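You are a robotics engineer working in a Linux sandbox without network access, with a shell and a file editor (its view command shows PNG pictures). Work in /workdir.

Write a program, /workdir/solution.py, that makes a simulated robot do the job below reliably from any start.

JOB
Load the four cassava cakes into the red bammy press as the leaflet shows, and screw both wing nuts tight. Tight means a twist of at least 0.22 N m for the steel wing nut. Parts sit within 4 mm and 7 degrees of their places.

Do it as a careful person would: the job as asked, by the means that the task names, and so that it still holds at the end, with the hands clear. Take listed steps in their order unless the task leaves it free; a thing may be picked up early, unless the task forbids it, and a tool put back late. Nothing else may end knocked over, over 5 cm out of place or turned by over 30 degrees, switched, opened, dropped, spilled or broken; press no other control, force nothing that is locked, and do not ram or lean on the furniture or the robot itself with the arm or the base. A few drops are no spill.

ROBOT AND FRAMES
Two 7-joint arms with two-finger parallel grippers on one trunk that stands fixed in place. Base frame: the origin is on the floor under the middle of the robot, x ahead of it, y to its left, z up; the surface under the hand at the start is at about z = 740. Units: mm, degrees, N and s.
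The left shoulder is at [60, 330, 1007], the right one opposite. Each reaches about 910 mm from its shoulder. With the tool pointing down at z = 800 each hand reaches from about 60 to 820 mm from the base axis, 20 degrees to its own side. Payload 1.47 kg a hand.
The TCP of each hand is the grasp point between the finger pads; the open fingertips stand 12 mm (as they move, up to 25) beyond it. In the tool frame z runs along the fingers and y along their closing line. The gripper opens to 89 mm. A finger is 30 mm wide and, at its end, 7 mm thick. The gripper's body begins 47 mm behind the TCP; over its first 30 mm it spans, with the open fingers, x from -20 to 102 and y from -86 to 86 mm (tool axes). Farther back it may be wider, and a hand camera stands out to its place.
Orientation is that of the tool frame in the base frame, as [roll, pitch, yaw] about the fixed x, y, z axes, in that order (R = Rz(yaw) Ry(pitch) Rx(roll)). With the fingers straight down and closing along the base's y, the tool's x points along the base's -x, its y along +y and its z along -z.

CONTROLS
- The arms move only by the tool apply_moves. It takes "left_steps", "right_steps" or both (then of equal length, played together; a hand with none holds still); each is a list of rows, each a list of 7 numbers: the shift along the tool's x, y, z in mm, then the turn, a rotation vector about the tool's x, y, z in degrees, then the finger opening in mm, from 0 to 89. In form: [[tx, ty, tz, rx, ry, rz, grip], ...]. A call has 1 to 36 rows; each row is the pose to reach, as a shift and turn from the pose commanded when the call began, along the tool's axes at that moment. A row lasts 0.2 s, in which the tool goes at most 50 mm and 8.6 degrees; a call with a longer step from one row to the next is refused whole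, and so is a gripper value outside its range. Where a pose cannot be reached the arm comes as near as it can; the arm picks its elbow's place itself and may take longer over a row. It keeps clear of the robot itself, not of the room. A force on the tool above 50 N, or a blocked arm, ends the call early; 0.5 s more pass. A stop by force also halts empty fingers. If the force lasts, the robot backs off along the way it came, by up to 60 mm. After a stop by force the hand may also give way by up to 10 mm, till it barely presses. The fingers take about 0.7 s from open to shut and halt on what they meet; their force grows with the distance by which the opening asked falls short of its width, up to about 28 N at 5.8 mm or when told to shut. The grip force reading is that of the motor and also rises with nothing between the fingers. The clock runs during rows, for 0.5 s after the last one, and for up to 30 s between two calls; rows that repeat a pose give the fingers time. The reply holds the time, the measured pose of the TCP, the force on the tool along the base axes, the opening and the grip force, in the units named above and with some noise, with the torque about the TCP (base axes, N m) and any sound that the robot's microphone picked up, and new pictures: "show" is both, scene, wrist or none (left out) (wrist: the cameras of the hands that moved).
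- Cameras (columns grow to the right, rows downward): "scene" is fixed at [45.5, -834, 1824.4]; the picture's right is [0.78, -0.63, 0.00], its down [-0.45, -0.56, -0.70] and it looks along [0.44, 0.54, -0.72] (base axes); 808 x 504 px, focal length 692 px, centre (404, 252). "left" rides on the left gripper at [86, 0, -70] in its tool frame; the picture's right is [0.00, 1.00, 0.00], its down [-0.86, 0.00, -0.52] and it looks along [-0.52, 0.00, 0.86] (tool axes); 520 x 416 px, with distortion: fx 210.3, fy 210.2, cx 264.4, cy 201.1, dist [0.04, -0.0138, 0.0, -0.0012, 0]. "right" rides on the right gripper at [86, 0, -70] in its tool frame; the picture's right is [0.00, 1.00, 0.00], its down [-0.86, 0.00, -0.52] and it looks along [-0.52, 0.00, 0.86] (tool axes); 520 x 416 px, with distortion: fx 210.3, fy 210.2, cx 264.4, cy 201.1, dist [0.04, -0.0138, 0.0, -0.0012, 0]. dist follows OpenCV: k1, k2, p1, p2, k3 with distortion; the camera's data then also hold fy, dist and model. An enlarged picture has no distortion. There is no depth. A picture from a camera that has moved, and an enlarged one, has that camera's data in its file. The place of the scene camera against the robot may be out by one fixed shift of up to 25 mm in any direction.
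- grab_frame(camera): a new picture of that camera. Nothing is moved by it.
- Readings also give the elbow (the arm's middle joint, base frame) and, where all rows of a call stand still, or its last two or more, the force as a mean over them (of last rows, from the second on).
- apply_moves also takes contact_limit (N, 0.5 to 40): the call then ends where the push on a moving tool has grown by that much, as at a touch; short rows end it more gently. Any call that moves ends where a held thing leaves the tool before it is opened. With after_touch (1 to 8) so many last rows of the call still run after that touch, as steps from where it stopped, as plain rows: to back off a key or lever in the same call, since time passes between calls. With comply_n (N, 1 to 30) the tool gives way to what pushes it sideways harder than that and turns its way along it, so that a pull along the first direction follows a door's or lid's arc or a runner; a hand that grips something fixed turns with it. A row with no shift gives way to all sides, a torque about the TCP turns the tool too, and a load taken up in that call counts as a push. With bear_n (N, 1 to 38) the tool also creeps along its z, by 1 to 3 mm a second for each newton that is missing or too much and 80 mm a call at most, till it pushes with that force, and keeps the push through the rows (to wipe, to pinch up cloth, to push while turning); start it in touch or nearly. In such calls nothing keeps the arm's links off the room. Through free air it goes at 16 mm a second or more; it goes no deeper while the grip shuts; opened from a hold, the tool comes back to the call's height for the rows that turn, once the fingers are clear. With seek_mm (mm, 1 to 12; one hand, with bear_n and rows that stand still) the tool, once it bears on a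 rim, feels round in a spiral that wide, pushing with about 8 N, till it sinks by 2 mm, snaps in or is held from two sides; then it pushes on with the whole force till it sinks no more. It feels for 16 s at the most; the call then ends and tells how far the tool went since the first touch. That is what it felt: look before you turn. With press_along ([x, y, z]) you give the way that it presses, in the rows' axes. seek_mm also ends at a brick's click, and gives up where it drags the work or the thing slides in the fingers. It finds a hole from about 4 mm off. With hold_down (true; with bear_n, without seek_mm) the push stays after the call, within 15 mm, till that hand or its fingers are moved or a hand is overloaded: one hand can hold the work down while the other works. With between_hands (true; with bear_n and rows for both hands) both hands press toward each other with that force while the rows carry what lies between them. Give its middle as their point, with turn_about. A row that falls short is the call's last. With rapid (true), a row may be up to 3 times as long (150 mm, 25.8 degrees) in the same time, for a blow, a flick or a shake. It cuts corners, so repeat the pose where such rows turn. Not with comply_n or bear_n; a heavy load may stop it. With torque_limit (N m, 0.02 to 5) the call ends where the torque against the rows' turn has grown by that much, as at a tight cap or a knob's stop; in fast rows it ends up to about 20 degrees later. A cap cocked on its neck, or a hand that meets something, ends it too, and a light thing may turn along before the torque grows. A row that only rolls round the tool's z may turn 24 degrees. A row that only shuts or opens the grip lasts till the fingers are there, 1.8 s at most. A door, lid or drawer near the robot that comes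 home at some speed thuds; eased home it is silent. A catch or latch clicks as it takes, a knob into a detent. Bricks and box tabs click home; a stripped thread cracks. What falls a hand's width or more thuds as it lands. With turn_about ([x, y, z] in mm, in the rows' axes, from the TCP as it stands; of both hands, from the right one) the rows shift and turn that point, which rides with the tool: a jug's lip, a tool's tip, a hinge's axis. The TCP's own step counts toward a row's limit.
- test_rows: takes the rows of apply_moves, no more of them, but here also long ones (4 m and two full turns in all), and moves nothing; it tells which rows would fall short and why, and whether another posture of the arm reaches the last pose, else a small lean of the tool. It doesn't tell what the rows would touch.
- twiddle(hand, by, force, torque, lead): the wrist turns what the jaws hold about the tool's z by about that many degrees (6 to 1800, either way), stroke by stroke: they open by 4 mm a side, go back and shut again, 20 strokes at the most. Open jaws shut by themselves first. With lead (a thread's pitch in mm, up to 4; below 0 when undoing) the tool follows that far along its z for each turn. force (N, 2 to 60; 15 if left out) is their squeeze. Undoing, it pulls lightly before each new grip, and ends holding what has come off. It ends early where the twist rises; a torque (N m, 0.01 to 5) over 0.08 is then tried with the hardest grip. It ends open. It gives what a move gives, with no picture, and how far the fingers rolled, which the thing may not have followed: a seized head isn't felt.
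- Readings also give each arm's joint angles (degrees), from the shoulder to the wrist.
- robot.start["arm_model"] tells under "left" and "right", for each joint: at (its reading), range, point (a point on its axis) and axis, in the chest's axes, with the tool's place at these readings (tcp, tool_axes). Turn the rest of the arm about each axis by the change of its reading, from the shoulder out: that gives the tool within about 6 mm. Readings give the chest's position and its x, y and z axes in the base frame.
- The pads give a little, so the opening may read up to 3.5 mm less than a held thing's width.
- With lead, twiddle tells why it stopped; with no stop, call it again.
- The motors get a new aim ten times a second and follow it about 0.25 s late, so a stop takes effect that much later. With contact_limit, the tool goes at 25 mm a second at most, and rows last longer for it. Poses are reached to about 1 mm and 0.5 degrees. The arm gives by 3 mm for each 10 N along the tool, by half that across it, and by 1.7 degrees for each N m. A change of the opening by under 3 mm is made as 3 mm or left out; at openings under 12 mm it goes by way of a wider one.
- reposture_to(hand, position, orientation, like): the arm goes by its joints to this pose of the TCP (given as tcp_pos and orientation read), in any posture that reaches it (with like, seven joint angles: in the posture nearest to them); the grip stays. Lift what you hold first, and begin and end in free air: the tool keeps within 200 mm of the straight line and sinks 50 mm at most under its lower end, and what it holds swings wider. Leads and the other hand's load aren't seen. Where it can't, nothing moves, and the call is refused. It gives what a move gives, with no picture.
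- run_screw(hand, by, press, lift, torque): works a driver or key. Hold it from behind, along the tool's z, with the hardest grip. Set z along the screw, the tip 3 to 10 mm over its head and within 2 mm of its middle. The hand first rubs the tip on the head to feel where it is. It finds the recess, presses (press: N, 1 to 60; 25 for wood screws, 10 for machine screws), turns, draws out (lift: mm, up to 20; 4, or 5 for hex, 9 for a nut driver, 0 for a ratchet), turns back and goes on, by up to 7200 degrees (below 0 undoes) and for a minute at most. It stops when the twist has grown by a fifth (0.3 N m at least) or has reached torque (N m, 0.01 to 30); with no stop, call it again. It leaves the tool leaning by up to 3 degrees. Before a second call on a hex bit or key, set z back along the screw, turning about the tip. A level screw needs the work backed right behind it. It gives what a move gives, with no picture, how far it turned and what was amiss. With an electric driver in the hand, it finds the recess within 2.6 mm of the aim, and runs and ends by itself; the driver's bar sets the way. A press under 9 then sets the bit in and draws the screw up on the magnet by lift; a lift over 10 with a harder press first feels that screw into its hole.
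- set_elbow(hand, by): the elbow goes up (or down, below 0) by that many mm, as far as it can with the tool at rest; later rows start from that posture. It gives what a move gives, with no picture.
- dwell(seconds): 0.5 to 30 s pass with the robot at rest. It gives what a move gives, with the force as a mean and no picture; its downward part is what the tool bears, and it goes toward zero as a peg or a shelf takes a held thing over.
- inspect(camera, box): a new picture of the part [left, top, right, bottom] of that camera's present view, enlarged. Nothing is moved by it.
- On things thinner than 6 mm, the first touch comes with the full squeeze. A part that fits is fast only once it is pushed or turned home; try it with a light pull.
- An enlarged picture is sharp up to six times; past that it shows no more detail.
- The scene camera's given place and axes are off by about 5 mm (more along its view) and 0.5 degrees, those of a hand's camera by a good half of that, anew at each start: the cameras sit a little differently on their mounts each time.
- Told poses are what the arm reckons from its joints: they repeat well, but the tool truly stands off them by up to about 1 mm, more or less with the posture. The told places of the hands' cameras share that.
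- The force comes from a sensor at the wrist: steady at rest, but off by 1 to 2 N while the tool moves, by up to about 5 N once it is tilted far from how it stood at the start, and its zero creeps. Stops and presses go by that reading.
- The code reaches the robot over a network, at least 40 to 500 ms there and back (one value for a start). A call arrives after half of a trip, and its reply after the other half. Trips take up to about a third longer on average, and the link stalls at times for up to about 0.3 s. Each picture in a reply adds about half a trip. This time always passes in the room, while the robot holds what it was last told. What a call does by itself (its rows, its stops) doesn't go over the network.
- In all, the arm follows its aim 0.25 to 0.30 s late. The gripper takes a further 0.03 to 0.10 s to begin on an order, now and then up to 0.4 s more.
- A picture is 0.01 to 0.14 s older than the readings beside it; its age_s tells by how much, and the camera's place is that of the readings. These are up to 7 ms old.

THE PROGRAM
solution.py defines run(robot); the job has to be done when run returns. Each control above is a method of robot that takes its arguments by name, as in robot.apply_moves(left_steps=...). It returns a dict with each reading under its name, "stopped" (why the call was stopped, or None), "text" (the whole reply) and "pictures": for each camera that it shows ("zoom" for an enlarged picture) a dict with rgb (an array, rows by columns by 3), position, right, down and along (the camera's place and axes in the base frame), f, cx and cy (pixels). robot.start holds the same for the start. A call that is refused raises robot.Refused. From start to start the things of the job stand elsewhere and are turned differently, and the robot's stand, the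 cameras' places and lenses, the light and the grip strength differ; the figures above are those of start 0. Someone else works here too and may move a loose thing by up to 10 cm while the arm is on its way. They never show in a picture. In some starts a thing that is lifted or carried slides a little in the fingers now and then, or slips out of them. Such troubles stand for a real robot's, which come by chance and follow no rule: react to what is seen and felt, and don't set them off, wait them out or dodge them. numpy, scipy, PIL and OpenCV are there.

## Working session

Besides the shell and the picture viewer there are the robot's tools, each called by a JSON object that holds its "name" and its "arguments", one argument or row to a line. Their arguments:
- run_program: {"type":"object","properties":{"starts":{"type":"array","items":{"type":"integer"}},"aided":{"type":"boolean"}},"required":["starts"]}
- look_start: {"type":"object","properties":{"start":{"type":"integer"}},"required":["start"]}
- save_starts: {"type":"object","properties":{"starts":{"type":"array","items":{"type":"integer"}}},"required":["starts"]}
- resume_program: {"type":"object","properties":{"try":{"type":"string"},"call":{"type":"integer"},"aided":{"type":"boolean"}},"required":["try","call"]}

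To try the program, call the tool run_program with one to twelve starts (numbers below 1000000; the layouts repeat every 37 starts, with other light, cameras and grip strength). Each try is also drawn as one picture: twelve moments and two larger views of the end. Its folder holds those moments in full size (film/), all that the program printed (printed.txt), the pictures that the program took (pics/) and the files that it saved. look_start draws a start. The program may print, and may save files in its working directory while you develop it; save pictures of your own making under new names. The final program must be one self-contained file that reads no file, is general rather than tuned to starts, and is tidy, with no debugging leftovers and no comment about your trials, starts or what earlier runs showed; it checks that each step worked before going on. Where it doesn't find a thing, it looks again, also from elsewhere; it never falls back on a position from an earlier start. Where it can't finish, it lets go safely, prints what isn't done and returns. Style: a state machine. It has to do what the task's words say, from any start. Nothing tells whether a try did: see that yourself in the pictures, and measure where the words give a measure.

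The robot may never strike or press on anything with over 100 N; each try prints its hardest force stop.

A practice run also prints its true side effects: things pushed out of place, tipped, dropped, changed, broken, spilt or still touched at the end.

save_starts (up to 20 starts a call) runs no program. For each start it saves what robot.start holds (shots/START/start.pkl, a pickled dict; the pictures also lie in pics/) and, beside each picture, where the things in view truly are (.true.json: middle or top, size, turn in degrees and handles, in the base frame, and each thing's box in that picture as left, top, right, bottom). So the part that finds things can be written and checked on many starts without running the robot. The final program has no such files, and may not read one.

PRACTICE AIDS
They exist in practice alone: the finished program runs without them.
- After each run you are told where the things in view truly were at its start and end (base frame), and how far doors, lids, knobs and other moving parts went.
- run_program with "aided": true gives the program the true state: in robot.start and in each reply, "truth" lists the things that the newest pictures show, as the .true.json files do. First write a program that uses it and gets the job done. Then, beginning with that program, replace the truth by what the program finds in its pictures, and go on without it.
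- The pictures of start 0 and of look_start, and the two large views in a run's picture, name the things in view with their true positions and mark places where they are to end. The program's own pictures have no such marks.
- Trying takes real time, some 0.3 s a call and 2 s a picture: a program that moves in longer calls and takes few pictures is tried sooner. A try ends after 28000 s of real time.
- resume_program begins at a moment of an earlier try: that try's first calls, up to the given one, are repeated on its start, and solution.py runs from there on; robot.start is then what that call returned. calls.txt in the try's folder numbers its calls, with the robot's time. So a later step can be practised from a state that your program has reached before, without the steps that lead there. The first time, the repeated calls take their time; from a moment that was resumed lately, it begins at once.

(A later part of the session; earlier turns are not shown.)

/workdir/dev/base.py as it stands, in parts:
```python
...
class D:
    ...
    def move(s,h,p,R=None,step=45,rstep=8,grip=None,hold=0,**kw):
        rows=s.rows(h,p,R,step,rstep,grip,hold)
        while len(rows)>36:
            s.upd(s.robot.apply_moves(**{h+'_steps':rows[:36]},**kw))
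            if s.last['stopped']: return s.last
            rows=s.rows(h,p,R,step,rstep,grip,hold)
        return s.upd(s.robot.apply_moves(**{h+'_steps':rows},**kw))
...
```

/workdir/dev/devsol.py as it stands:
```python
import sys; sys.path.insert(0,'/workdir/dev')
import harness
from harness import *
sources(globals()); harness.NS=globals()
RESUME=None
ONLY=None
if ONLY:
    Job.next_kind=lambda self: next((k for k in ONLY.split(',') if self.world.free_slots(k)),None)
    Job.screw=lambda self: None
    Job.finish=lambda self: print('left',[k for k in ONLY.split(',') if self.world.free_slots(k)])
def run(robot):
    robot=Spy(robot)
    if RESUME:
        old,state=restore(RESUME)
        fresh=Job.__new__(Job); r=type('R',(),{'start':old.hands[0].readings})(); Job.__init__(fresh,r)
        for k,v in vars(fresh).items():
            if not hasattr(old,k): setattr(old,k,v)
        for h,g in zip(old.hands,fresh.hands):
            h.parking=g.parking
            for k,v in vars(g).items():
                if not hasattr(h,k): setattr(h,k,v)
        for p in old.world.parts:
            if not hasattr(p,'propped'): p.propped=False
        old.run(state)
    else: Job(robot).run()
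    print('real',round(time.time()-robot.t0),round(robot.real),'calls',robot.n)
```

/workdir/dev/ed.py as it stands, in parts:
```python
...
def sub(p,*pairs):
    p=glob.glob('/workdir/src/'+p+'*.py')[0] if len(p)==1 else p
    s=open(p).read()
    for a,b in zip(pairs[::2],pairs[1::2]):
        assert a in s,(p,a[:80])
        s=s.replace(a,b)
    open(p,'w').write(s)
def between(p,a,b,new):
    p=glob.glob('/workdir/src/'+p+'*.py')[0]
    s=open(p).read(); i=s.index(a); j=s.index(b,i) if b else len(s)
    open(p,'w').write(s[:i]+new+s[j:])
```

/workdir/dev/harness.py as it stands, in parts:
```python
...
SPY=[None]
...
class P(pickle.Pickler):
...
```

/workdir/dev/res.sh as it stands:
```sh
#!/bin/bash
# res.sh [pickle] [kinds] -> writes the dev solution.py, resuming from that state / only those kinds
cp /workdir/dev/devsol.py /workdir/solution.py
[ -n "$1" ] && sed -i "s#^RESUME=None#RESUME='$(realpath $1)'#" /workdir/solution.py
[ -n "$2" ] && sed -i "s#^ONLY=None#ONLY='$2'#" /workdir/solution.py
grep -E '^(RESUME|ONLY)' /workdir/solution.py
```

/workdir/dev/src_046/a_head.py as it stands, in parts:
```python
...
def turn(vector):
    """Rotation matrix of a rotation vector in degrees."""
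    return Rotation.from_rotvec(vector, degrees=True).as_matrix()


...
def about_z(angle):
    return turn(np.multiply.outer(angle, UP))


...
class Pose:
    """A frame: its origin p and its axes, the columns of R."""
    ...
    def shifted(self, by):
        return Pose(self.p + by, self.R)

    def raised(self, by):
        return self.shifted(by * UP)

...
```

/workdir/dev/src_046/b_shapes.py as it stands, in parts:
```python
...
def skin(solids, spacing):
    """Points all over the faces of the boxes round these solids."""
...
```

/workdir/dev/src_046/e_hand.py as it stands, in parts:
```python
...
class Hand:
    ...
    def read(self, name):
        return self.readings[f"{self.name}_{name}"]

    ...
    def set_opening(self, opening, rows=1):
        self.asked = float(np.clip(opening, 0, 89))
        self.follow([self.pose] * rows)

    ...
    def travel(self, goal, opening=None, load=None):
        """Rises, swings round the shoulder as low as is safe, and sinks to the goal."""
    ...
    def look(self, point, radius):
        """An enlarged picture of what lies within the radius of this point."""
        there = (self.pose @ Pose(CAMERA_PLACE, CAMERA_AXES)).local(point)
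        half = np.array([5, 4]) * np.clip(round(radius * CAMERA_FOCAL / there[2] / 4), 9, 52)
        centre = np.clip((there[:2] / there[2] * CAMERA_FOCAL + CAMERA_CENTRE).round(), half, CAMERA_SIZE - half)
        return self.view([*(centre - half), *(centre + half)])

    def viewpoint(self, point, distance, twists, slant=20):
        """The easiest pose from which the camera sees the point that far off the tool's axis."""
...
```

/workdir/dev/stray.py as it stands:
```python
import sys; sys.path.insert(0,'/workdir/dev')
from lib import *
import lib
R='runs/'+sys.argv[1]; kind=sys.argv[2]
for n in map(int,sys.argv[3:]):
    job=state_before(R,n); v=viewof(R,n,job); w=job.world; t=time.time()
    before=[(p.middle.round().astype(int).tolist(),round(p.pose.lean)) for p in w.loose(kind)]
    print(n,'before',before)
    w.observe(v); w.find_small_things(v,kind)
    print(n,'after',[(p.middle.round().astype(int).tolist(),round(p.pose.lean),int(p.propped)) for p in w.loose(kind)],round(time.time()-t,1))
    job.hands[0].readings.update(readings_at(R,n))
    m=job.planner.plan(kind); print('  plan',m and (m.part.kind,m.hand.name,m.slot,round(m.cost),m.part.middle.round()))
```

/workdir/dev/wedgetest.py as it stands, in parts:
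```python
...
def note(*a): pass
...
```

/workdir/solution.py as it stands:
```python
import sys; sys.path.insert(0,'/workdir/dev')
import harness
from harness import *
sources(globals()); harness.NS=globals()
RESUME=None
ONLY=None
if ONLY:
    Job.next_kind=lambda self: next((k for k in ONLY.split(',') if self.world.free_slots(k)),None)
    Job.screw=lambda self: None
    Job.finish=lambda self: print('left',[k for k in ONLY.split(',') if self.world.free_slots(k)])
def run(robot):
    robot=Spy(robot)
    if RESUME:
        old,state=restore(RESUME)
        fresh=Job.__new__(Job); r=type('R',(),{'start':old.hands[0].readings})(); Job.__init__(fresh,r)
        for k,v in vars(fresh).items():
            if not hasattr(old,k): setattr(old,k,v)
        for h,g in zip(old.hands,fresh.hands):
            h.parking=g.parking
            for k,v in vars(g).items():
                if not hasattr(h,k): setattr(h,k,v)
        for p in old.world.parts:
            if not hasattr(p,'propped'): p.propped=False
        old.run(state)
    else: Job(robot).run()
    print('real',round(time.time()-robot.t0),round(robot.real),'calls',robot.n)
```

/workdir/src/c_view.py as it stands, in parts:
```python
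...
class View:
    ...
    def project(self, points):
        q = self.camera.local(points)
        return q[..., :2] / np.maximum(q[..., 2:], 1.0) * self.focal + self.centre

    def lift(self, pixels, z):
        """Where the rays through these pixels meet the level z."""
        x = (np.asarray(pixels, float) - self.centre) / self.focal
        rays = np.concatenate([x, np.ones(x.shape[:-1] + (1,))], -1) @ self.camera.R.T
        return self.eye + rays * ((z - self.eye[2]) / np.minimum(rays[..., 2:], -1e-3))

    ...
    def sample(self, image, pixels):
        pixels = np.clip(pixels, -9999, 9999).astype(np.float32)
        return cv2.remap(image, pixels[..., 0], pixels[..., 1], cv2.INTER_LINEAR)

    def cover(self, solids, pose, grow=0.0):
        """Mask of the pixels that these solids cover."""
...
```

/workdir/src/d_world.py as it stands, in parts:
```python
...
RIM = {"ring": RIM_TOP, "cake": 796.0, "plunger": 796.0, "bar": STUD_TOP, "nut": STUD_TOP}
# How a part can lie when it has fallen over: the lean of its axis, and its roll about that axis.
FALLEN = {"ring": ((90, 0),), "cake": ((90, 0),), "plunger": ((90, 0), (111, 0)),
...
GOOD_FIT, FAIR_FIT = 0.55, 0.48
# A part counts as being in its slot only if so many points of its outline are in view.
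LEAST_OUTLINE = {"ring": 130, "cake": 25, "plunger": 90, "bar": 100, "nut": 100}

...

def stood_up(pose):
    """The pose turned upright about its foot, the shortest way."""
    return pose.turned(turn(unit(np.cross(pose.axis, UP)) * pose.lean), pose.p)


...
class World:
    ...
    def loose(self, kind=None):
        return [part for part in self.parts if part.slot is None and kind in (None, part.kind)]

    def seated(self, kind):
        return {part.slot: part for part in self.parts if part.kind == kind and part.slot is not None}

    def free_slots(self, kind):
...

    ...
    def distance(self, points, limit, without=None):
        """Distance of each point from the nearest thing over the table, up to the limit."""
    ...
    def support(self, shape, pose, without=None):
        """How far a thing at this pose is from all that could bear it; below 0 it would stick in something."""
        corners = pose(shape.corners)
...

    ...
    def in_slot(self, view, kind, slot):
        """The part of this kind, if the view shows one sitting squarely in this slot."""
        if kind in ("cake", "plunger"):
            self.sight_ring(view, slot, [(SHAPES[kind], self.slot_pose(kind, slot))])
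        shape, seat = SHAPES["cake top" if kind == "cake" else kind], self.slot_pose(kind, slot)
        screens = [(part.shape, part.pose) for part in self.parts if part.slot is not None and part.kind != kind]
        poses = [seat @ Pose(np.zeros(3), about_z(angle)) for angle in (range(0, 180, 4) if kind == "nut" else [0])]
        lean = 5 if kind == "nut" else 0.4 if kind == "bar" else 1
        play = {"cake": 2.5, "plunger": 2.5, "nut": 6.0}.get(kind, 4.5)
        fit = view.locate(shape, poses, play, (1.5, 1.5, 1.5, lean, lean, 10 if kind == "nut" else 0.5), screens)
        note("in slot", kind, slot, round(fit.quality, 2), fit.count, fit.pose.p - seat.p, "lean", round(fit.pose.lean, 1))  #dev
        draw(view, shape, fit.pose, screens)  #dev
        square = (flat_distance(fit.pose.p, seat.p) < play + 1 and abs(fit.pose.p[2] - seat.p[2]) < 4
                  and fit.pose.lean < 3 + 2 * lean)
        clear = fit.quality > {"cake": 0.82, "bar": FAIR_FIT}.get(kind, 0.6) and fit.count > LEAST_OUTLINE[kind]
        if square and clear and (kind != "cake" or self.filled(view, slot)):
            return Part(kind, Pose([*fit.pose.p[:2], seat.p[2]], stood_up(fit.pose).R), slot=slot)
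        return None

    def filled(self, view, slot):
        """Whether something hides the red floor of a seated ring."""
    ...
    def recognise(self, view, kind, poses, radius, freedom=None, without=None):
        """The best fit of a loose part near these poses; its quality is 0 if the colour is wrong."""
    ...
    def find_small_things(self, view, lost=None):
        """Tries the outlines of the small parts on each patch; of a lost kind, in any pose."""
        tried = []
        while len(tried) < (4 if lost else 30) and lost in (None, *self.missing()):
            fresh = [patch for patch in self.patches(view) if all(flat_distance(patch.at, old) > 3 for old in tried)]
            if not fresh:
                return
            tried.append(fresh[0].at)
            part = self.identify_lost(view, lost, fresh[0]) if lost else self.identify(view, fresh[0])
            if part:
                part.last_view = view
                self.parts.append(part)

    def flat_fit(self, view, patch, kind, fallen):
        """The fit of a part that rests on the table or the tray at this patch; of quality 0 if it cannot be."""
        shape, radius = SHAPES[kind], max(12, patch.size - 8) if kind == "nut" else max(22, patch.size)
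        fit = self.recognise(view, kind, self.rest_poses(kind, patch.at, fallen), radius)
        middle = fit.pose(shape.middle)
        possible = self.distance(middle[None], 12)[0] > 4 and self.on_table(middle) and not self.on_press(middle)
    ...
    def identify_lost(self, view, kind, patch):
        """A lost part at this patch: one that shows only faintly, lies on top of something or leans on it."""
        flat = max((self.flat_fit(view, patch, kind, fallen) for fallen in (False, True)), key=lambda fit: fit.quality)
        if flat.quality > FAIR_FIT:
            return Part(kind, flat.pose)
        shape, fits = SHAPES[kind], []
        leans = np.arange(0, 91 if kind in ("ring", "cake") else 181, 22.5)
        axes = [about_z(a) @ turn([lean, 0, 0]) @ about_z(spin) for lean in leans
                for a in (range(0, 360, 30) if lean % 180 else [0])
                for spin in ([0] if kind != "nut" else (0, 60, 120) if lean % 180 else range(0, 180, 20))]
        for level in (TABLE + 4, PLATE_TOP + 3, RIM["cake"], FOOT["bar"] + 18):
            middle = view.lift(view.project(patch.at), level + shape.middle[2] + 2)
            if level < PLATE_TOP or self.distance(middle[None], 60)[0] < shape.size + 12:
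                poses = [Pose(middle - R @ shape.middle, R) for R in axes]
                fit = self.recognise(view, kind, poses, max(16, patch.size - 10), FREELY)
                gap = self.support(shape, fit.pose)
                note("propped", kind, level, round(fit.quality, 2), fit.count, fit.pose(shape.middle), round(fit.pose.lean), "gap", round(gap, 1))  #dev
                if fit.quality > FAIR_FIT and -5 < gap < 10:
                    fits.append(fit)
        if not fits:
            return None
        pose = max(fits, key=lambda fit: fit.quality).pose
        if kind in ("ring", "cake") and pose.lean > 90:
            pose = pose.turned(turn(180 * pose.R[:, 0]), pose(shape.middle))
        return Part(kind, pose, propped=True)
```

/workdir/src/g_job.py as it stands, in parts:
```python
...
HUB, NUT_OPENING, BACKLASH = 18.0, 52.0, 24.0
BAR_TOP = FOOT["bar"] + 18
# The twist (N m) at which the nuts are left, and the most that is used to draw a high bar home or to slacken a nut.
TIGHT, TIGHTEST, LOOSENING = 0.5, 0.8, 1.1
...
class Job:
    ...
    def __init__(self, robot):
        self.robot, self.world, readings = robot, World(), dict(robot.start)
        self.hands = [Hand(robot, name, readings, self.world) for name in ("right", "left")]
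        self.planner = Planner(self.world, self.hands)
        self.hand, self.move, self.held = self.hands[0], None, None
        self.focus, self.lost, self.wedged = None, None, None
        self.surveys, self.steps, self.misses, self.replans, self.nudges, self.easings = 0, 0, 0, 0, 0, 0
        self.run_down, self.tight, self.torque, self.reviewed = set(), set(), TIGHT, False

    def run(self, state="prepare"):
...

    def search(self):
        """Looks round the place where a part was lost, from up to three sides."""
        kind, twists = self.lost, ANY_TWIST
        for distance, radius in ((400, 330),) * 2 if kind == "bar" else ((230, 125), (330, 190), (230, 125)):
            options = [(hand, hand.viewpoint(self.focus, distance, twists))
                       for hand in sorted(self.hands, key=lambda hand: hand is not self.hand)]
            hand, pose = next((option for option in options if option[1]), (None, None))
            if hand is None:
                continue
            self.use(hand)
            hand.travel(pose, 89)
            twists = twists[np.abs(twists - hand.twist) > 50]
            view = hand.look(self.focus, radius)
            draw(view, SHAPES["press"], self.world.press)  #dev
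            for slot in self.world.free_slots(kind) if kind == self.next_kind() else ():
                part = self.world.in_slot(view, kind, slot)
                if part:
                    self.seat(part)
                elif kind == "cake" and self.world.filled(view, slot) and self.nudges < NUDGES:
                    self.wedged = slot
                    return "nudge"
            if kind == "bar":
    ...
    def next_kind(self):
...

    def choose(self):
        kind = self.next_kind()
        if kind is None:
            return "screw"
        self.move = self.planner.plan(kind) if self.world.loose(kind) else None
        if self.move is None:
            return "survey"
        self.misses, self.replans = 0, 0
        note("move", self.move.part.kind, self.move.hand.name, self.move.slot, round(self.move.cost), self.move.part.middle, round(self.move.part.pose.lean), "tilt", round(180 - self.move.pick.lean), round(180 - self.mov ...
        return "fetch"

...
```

```bash
cd /workdir; cat dev/ed.py; cat > tmp_a.py <<'E'
import sys; sys.path.insert(0,'/workdir/dev')
from ed import *
sub('d','''{"cake": 0.82, "bar": FAIR_FIT}.get(kind, 0.6) and fit.count > LEAST_OUTLINE[kind]''',
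 '''SEATED_FIT[kind] and fit.count > LEAST_OUTLINE[kind]''')
sub('d','''# A part counts as being in its slot only if so many points of its outline are in view.
''','''# A part counts as being in its slot only if its outline fits so well, with so many of its points in view.
SEATED_FIT = {"ring": 0.6, "cake": 0.82, "plunger": 0.65, "bar": FAIR_FIT, "nut": 0.6}
''')
sub('d','''            if part:
                part.last_view = view
                self.parts.append(part)
''','''            if part:
                part.last_view = view
                self.parts = [other for other in self.parts if other is not self.double(part.kind, part.middle)] + [part]

    def double(self, kind, point):
        """The propped part of this kind that is thought to be where one with its middle at this point is."""
        return next((part for part in self.loose(kind)
                     if part.propped and np.linalg.norm(part.middle - point) < part.shape.size), None)
''')
sub('d','''        leans = np.arange(0, 91 if kind in ("ring", "cake") else 181, 22.5)
        axes = [about_z(a) @ turn([lean, 0, 0]) @ about_z(spin) for lean in leans
                for a in (range(0, 360, 30) if lean % 180 else [0])
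''','''        leans = np.arange(0, 91 if kind in ("ring", "cake") else 181, 22.5 if kind == "nut" else 15)
        axes = [about_z(a) @ turn([lean, 0, 0]) @ about_z(spin) for lean in leans
                for a in (range(0, 360, 30 if kind == "nut" else 15) if lean % 180 else [0])
''')
sub('d','''        for level in (TABLE + 4, PLATE_TOP + 3, RIM["cake"], FOOT["bar"] + 18):
''','''        for level, radius in product((TABLE + 4, PLATE_TOP + 6, RIM["cake"], FOOT["bar"] + 18), (8, max(16, patch.size - 10))):
''')
sub('d','''max(16, patch.size - 10), FREELY)
                gap = self.support(shape, fit.pose)
''','''radius, FREELY)
                gap = self.support(shape, fit.pose, self.double(kind, fit.pose(shape.middle)))
''')
sub('d','''        pose = max(fits, key=lambda fit: fit.quality).pose
''','''        pose = max(fits, key=lambda fit: fit.quality * view.cover(shape.solids, fit.pose, 3)[patch.pixels].mean()).pose
''')
sub('g','''    def choose(self):
        kind = self.next_kind()
''','''    def surplus(self):
        """The kind that has just filled its slots, if one of its parts is still seen lying about."""
        kinds = [kind for kind in COUNT if self.world.seated(kind)][-1:]
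        return next((kind for kind in kinds if kind not in self.verified | {"bar", "nut"}
                     and self.world.loose(kind) and not self.world.free_slots(kind)), None)

    def verify(self):
        """Looks into each slot of the kind with a part too many, and forgets the parts that are not there."""
        self.lost = self.surplus()
        for slot, part in self.world.seated(self.lost).items():
            view = self.watch(part.middle, 230, 50, ANY_TWIST)
            if view and not (self.world.filled(view, slot) if self.lost == "cake"
                             else self.world.in_slot(view, self.lost, slot)):
                self.world.parts.remove(part)
                self.focus = part.middle
        if self.world.free_slots(self.lost):
            return "search"
        self.verified.add(self.lost)
        return "choose"

    def choose(self):
        kind = self.next_kind()
        if self.surplus():
            return "verify"
''')
sub('g','''    def search(self):
''','''    def watch(self, point, distance, radius, twists):
        """A picture of this point, by the hand in use if it can get to a place for it."""
        for hand in sorted(self.hands, key=lambda hand: hand is not self.hand):
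            pose = hand.viewpoint(point, distance, twists)
            if pose:
                self.use(hand)
                hand.travel(pose, 89)
                return hand.look(point, radius)
        return None

    def search(self):
''')
sub('g','''            options = [(hand, hand.viewpoint(self.focus, distance, twists))
                       for hand in sorted(self.hands, key=lambda hand: hand is not self.hand)]
            hand, pose = next((option for option in options if option[1]), (None, None))
            if hand is None:
                continue
            self.use(hand)
            hand.travel(pose, 89)
            twists = twists[np.abs(twists - hand.twist) > 50]
            view = hand.look(self.focus, radius)
''','''            view = self.watch(self.focus, distance, radius, twists)
            if view is None:
                continue
            twists = twists[np.abs(twists - self.hand.twist) > 50]
''')
sub('g','''        self.run_down, self.tight, self.torque, self.reviewed = set(), set(), TIGHT, False
''','''        self.verified, self.run_down, self.tight, self.torque, self.reviewed = set(), set(), set(), TIGHT, False
''')
E
python tmp_a.py; python dev/stray.py 046_start4023 ring 48 156 174 176 196 200 | grep -v "^    "
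```

```text
import glob
def sub(p,*pairs):
    p=glob.glob('/workdir/src/'+p+'*.py')[0] if len(p)==1 else p
    s=open(p).read()
    for a,b in zip(pairs[::2],pairs[1::2]):
        assert a in s,(p,a[:80])
        s=s.replace(a,b)
    open(p,'w').write(s)
def between(p,a,b,new):
    p=glob.glob('/workdir/src/'+p+'*.py')[0]
    s=open(p).read(); i=s.index(a); j=s.index(b,i) if b else len(s)
    open(p,'w').write(s[:i]+new+s[j:])
48 before [([583, 160, 758], 0), ([403, 66, 758], 0), ([821, 116, 758], 0)]
48 after [([583, 160, 758], 0, 0), ([403, 66, 758], 0, 0), ([821, 116, 758], 0, 0), ([576, -73, 860], 83, 1)] 7.2
  plan ('ring', 'right', None, 37, array([576., -73., 860.]))
156 before [([821, 116, 758], 0), ([611, -142, 786], 72)]
156 after [([821, 116, 758], 0, 0), ([601, -139, 793], 90, 1)] 8.9
  plan ('ring', 'right', None, 35, array([ 601., -139.,  793.]))
174 before [([611, -142, 786], 72), ([559, -117, 822], 86)]
174 after [([559, -117, 822], 86, 1), ([602, -140, 792], 89, 1)] 6.0
  plan ('ring', 'right', None, 38, array([ 559., -117.,  822.]))
176 before [([559, -117, 822], 86)]
176 after [([602, -141, 793], 90, 1)] 6.7
  plan ('ring', 'right', None, 39, array([ 602., -141.,  793.]))
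196 before [([559, -130, 797], 60)]
196 after [([600, -102, 786], 0, 1)] 6.3
  plan ('ring', 'right', 3, 14, array([ 600., -102.,  786.]))
200 before [([600, -102, 785], 0)]
200 after [([600, -101, 783], 0, 1)] 0.3
  plan ('ring', 'right', 3, 14, array([ 600., -101.,  783.]))
```

```bash
cd /workdir; cat > tmp_a.py <<'E'
import sys; sys.path.insert(0,'/workdir/dev')
from ed import *
sub('d','''        for level, radius in product((TABLE + 4, PLATE_TOP + 6, RIM["cake"], FOOT["bar"] + 18), (8, max(16, patch.size - 10))):
''','''        levels = [TABLE + 4, PLATE_TOP + 6] + [top for under, top in (("ring", RIM["cake"]), ("bar", BAR_TOP))
                                               if self.seated(under)]
        for level, radius in product(levels, (8, max(16, patch.size - 10))):
''')
sub('d','''fit.quality * view.cover(shape.solids, fit.pose, 3)[patch.pixels].mean()).pose''','''fit.quality * overlap(patch, view.cover(shape.solids, fit.pose, 1))).pose''')
sub('d','''def stood_up(pose):''','''def overlap(patch, mask):
    """How well a mask agrees with the hull of a patch, from 0 to 1."""
    hull = cv2.fillConvexPoly(np.zeros(mask.shape, np.uint8), cv2.convexHull(np.c_[patch.pixels[::-1]].astype(np.int32)), 1)
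    return (mask & (hull > 0)).sum() / (mask | (hull > 0)).sum()


def stood_up(pose):''')
sub('d','''# How a part can lie when''','''BAR_TOP = FOOT["bar"] + 18
# How a part can lie when''')
sub('g','''BAR_TOP = FOOT["bar"] + 18
''','')
E
python tmp_a.py; python dev/stray.py 046_start4023 ring 48 156 174 176 196 200 | grep -v "before" | head -50
```

```text
    propped ring 744.0 0.53 128 [ 600.7  -145.23  773.74] 65 gap -8.5
    propped ring 744.0 0.8 163 [ 614.2  -152.99  775.32] 72 gap -9.0
    propped ring 766.0 0.47 154 [ 596.09 -135.86  788.27] 62 gap -2.6
    propped ring 766.0 0.78 187 [ 609.45 -149.79  789.51] 71 gap -2.9
48 after [([583, 160, 758], 0, 0), ([403, 66, 758], 0, 0), ([821, 116, 758], 0, 0), ([609, -150, 790], 71, 1)] 5.3
  plan ('ring', 'right', None, 41, array([ 609., -150.,  790.]))
    propped ring 744.0 0.0 100 [ 581.42 -153.83  775.36] 8 gap -16.7
    propped ring 744.0 0.0 56 [ 600.35 -161.32  759.78] 85 gap -17.8
    propped ring 766.0 0.0 77 [ 588.31 -151.8   783.61] 50 gap -7.5
    propped ring 766.0 0.91 129 [ 600.5  -139.36  793.24] 90 gap 0.8
    propped ring 796.0 0.35 186 [ 575.14 -114.26  814.62] 56 gap 0.2
    propped ring 796.0 0.73 175 [ 558.91 -118.54  818.63] 94 gap 7.1
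156 after [([821, 116, 758], 0, 0), ([601, -139, 793], 90, 1)] 6.5
  plan ('ring', 'right', None, 35, array([ 601., -139.,  793.]))
    propped ring 744.0 0.0 94 [ 563.16 -147.39  764.98] 91 gap -7.9
    propped ring 744.0 0.73 162 [ 534.5  -189.21  765.13] 41 gap -8.8
    propped ring 766.0 0.94 183 [ 601.92 -140.48  792.07] 89 gap -2.5
    propped ring 766.0 0.93 182 [ 601.75 -140.5   791.9 ] 91 gap -1.8
174 after [([559, -117, 822], 86, 1), ([602, -140, 792], 89, 1)] 6.4
  plan ('ring', 'right', None, 38, array([ 559., -117.,  822.]))
    propped ring 744.0 0.0 92 [ 584.72 -144.47  759.22] 90 gap -7.4
    propped ring 744.0 0.0 85 [ 565.74 -145.4   754.92] 60 gap -16.2
    propped ring 766.0 0.95 186 [ 602.4  -140.81  792.99] 90 gap 0.5
    propped ring 766.0 0.95 186 [ 602.4  -140.8   792.96] 90 gap 0.5
176 after [([602, -141, 793], 90, 1)] 6.1
  plan ('ring', 'right', None, 39, array([ 602., -141.,  793.]))
    propped ring 744.0 0.56 135 [ 603.24 -106.86  777.15] 15 gap -6.8
    propped ring 744.0 0.5 139 [ 606.53 -105.81  775.96] 18 gap -9.0
    propped ring 766.0 0.83 162 [ 600.32 -101.88  786.02] 0 gap 0.9
    propped ring 766.0 0.73 118 [ 606.09 -101.04  781.89] 18 gap -3.3
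    propped ring 796.0 0.68 167 [ 600.85 -112.15  818.48] 71 gap 17.6
    propped ring 796.0 0.64 166 [600.5  -99.74 819.56] 71 gap 11.9
196 after [([600, -102, 786], 0, 1)] 5.8
  plan ('ring', 'right', 3, 14, array([ 600., -102.,  786.]))
200 after [([600, -101, 783], 0, 1)] 0.4
  plan ('ring', 'right', 3, 14, array([ 600., -101.,  783.]))
```

```bash
cd /workdir; cat > tmp_a.py <<'E'
import sys; sys.path.insert(0,'/workdir/dev')
from ed import *
between('d','''        levels = [TABLE + 4, PLATE_TOP + 6]''','''        if kind in ("ring", "cake") and pose.lean > 90:''','''        hull = cv2.convexHull(np.c_[patch.pixels[::-1]].astype(np.float32))

        def agreement(pose):
            return overlap(hull, cv2.convexHull(view.project(pose(shape.corners)).astype(np.float32)))

        tops = [top for under, top in (("ring", RIM["cake"]), ("bar", BAR_TOP)) if self.seated(under)]
        for level in (TABLE + 4, PLATE_TOP + 6, *tops):
            middle = view.lift((hull.min(0) + hull.max(0))[0] / 2, level + shape.middle[2] + 2)
            if level > PLATE_TOP and self.distance(middle[None], 60)[0] > shape.size + 12:
                continue
            poses = sorted((Pose(middle - R @ shape.middle, R) for R in axes), key=agreement, reverse=True)
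            for starts, radius in ((poses[:12], 6), (poses, max(16, patch.size - 10))):
                fit = self.recognise(view, kind, starts, radius, FREELY)
                gap = self.support(shape, fit.pose, self.double(kind, fit.pose(shape.middle)))
                note("propped", kind, level, round(fit.quality, 2), fit.count, fit.pose(shape.middle), round(fit.pose.lean), "gap", round(gap, 1), "agree", round(agreement(fit.pose), 2))  #dev
                if fit.quality > FAIR_FIT and -5 < gap < 10:
                    fits.append(fit)
        if not fits:
            return None
        pose = max(fits, key=lambda fit: fit.quality * agreement(fit.pose)).pose
''')
between('d','def overlap(patch, mask):','def stood_up(pose):','''def overlap(a, b):
    """How well two convex polygons agree, from 0 to 1."""
    shared = cv2.intersectConvexConvex(a, b)[0]
    return shared / (cv2.contourArea(a) + cv2.contourArea(b) - shared + 1e-6)


''')
E
python tmp_a.py; python dev/stray.py 046_start4023 ring 48 156 174 176 196 | grep -v "before" | head -50
```

```text
    propped ring 744.0 0.0 112 [ 597.89 -155.89  767.72] 76 gap -9.8 agree 0.84
    propped ring 744.0 0.8 159 [ 614.31 -153.24  775.  ] 72 gap -8.8 agree 0.5
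    propped ring 766.0 0.83 163 [ 595.33 -130.36  791.49] 68 gap -3.2 agree 0.95
    propped ring 766.0 0.79 187 [ 609.49 -149.92  789.39] 72 gap -2.9 agree 0.43
48 after [([583, 160, 758], 0, 0), ([403, 66, 758], 0, 0), ([821, 116, 758], 0, 0), ([595, -130, 791], 68, 1)] 7.0
  plan ('ring', 'right', None, 37, array([ 595., -130.,  791.]))
    propped ring 744.0 0.0 61 [ 584.16 -153.95  770.73] 71 gap -7.9 agree 0.27
    propped ring 744.0 0.67 104 [ 561.93 -162.56  769.72] 85 gap -9.3 agree 0.04
    propped ring 766.0 0.31 115 [ 578.31 -139.67  786.46] 75 gap -5.4 agree 0.23
    propped ring 766.0 0.91 131 [ 600.48 -139.32  793.3 ] 90 gap 0.9 agree 0.14
    propped ring 796.0 0.26 181 [ 567.48 -117.63  816.33] 61 gap 2.9 agree 0.14
    propped ring 796.0 0.72 175 [ 559.03 -119.58  817.01] 86 gap 7.0 agree 0.17
156 after [([821, 116, 758], 0, 0), ([600, -139, 793], 90, 1)] 7.2
  plan ('ring', 'right', None, 35, array([ 600., -139.,  793.]))
    propped ring 744.0 0.23 133 [ 578.24 -150.58  761.82] 26 gap -9.0 agree 0.59
    propped ring 744.0 0.0 62 [ 548.99 -142.67  764.49] 36 gap -9.9 agree 0.3
    propped ring 766.0 0.22 200 [ 603.17 -146.38  791.31] 45 gap -2.5 agree 0.72
    propped ring 766.0 0.93 183 [ 601.84 -140.49  792.  ] 89 gap -1.8 agree 0.64
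174 after [([559, -117, 822], 86, 1), ([602, -140, 792], 89, 1)] 7.4
  plan ('ring', 'right', None, 38, array([ 559., -117.,  822.]))
    propped ring 744.0 0.0 110 [ 585.07 -140.56  764.26] 77 gap -9.7 agree 0.77
    propped ring 744.0 0.0 81 [ 565.57 -147.49  754.62] 60 gap -16.5 agree 0.39
    propped ring 766.0 0.95 186 [ 602.4  -140.8   792.95] 90 gap 0.4 agree 0.96
    propped ring 766.0 0.95 186 [ 602.41 -140.81  793.01] 90 gap 0.5 agree 0.96
176 after [([602, -141, 793], 90, 1)] 4.5
  plan ('ring', 'right', None, 39, array([ 602., -141.,  793.]))
    propped ring 744.0 0.52 138 [ 604.02 -105.5   778.44] 14 gap -5.0 agree 0.65
    propped ring 744.0 0.54 138 [ 605.24 -105.02  777.6 ] 14 gap -6.2 agree 0.64
    propped ring 766.0 0.75 110 [ 601.91 -100.59  782.91] 5 gap -3.4 agree 0.64
    propped ring 766.0 0.79 161 [ 600.26 -101.92  786.35] 0 gap 1.2 agree 0.65
    propped ring 796.0 0.4 89 [ 592.68 -104.62  814.54] 89 gap 9.6 agree 0.53
    propped ring 796.0 0.68 165 [601.79 -98.96 815.97] 71 gap 10.9 agree 0.43
196 after [([600, -102, 786], 0, 1)] 5.9
  plan ('ring', 'right', 3, 14, array([ 600., -102.,  786.]))
```

```bash
cd /workdir; cat > dev/hook_drop.py <<'E'
import random
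LEFT=random.sample(['ring','cake','plunger','nut'],2); WHEN={k:random.randrange(COUNT[k]) for k in LEFT}
_carry=Job.carry
def carry(self):
    k=self.move.part.kind; r=_carry(self)
    if k in LEFT and self.move.slot is not None and len(self.world.seated(k))>=WHEN[k]:
        LEFT.remove(k); h=self.hand; P=self.world.press
        d=P.R@np.array([random.uniform(-45,45),random.uniform(-28,28),0])
        goal=h.pose.shifted(d).raised(random.uniform(5,25))
        try:
            h.travel(goal,load=self.held(skin(SHAPES[k].solids,12)))
        except Trouble as t: print('hook',t)
        print('forced drop',k,(h.pose@self.held).p.round(),'call',SPY[0].n); a=h.asked
        h.set_opening(self.move.width+12,rows=4); h.set_opening(a)
    return r
Job.carry=carry
E
cat > dev/hook.sh <<'E'
#!/bin/bash
# hook.sh dev/hook_x.py [kinds] -> dev solution.py with that hook
/workdir/dev/res.sh "" "$2" >/dev/null
python - "$1" <<'P'
import sys
s=open('/workdir/solution.py').read()
open('/workdir/solution.py','w').write(s.replace('def run(robot):',open(sys.argv[1]).read()+'\ndef run(robot):'))
P
E
chmod +x dev/hook.sh; dev/hook.sh dev/hook_drop.py; cat dev/sm.sh dev/odd.sh
```

```text
#!/bin/bash
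# compact summary: moves, troubles, odd values
for d in /workdir/runs/$1*; do echo "== $d"; python - $d <<'P'
import sys,re
L=open(sys.argv[1]+'/log.txt').read().splitlines(); out=[]
for l in L:
    m=re.match(r'\[(\d+)\] (.*)',l)
    if not m: continue
    n,t=m.groups(); w=t.split()
    if t.startswith('# move'): out.append(f"\n{n} {w[2]} {w[3][0]}{w[4][0]} c{w[5]} "+re.sub(r'\.\d*|\s+(?=\s)','',t[t.index('['):t.index(']')+1]).replace('[ ','[')+' '+' '.join(t[t.index(']')+1:].split()).replace('tilt ','t'))
    elif t.startswith('# held'): 
        v=[float(x) for x in t[t.index('[')+1:t.index(']')].split()]
        if float(w[2])<0.7 or max(map(abs,v))>3 or float(w[-1])>3: out.append(f"held@{n}:{w[2]},{[round(x) for x in v]},{w[-1]}")
    elif t.startswith('# target'):
        v=[float(x) for x in t[t.index('[')+1:t.index(']')].split()]
        if float(w[2])<0.6 or max(map(abs,v))>2: out.append(f"tgt@{n}:{w[2]},{[round(x,1) for x in v]}")
    elif t.startswith('# in slot'):
        if float(w[5])<0.75 or (w[3]=='cake' and float(w[5])<0.87): out.append(f"slot@{n}:{w[3]}{w[4]},{w[5]}")
    elif t.startswith('# pick shift'):
        v=[float(x) for x in t[t.index('[')+1:t.index(']')].split()]
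        if max(map(abs,v))>3 or 'False' in t: out.append(f"pick@{n}:{[round(x) for x in v]}{'False' if 'False' in t else ''}")
    elif t.startswith('# lowered') or t.startswith('# sought'):
        v=[float(x) for x in t[t.index('[')+1:t.index(']')].split()]
        if v[2]>1.5 or 'sought' in t: out.append(f"{w[1]}@{n}{[round(x,1) for x in v]}")
    elif t.startswith('# missing'): out.append(f"\n{n} "+t[2:t.index(']')+1])
    elif t.startswith('# nut'): 
        if float(w[3])<0.75: out.append(f"nutq@{n}:{w[3]}")
    elif t.startswith('# turned'): out.append(f"turn@{n}:{w[2]}/{w[4]}{w[5][0]}")
    elif t.startswith('# calibrated'):
        if w[3]!='True': out.append(t)
    elif t.startswith(('# stud','# wiggled','# TROUBLE','REFUSED','# new goal','# nudged','# set down','# LIMIT')): out.append(f"@{n} {t.lstrip('# ')[:110]};")
    elif t.startswith('==') and w[1] in('search','nudge','review'): out.append(f"{w[1].upper()}@{n}")
    if 'SOUND' in t: out.append(f"@{n} "+t[t.index('SOUND'):][:80])
    if ' repos ' in t: out.append('untangle')
print(' '.join(out))
P
done
#!/bin/bash
# only the lines of sm.sh with something odd in them
/workdir/dev/sm.sh $1 | grep -vE '^[0-9]+ (ring|cake|plunger|nut) [lr][0-9] c[0-9]+ \[[^]]*\] [0-9] t[0-9]+ [0-9]+ *(untangle *)*$' | grep -vE '^(untangle *)*$' | sed -E 's/untangle//g; s/stopped in row ([0-9]+) \((left|right) hand\): the held thing left[^;]*;[^;]*;/LEFT r\1;/; s/ +/ /g'
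```

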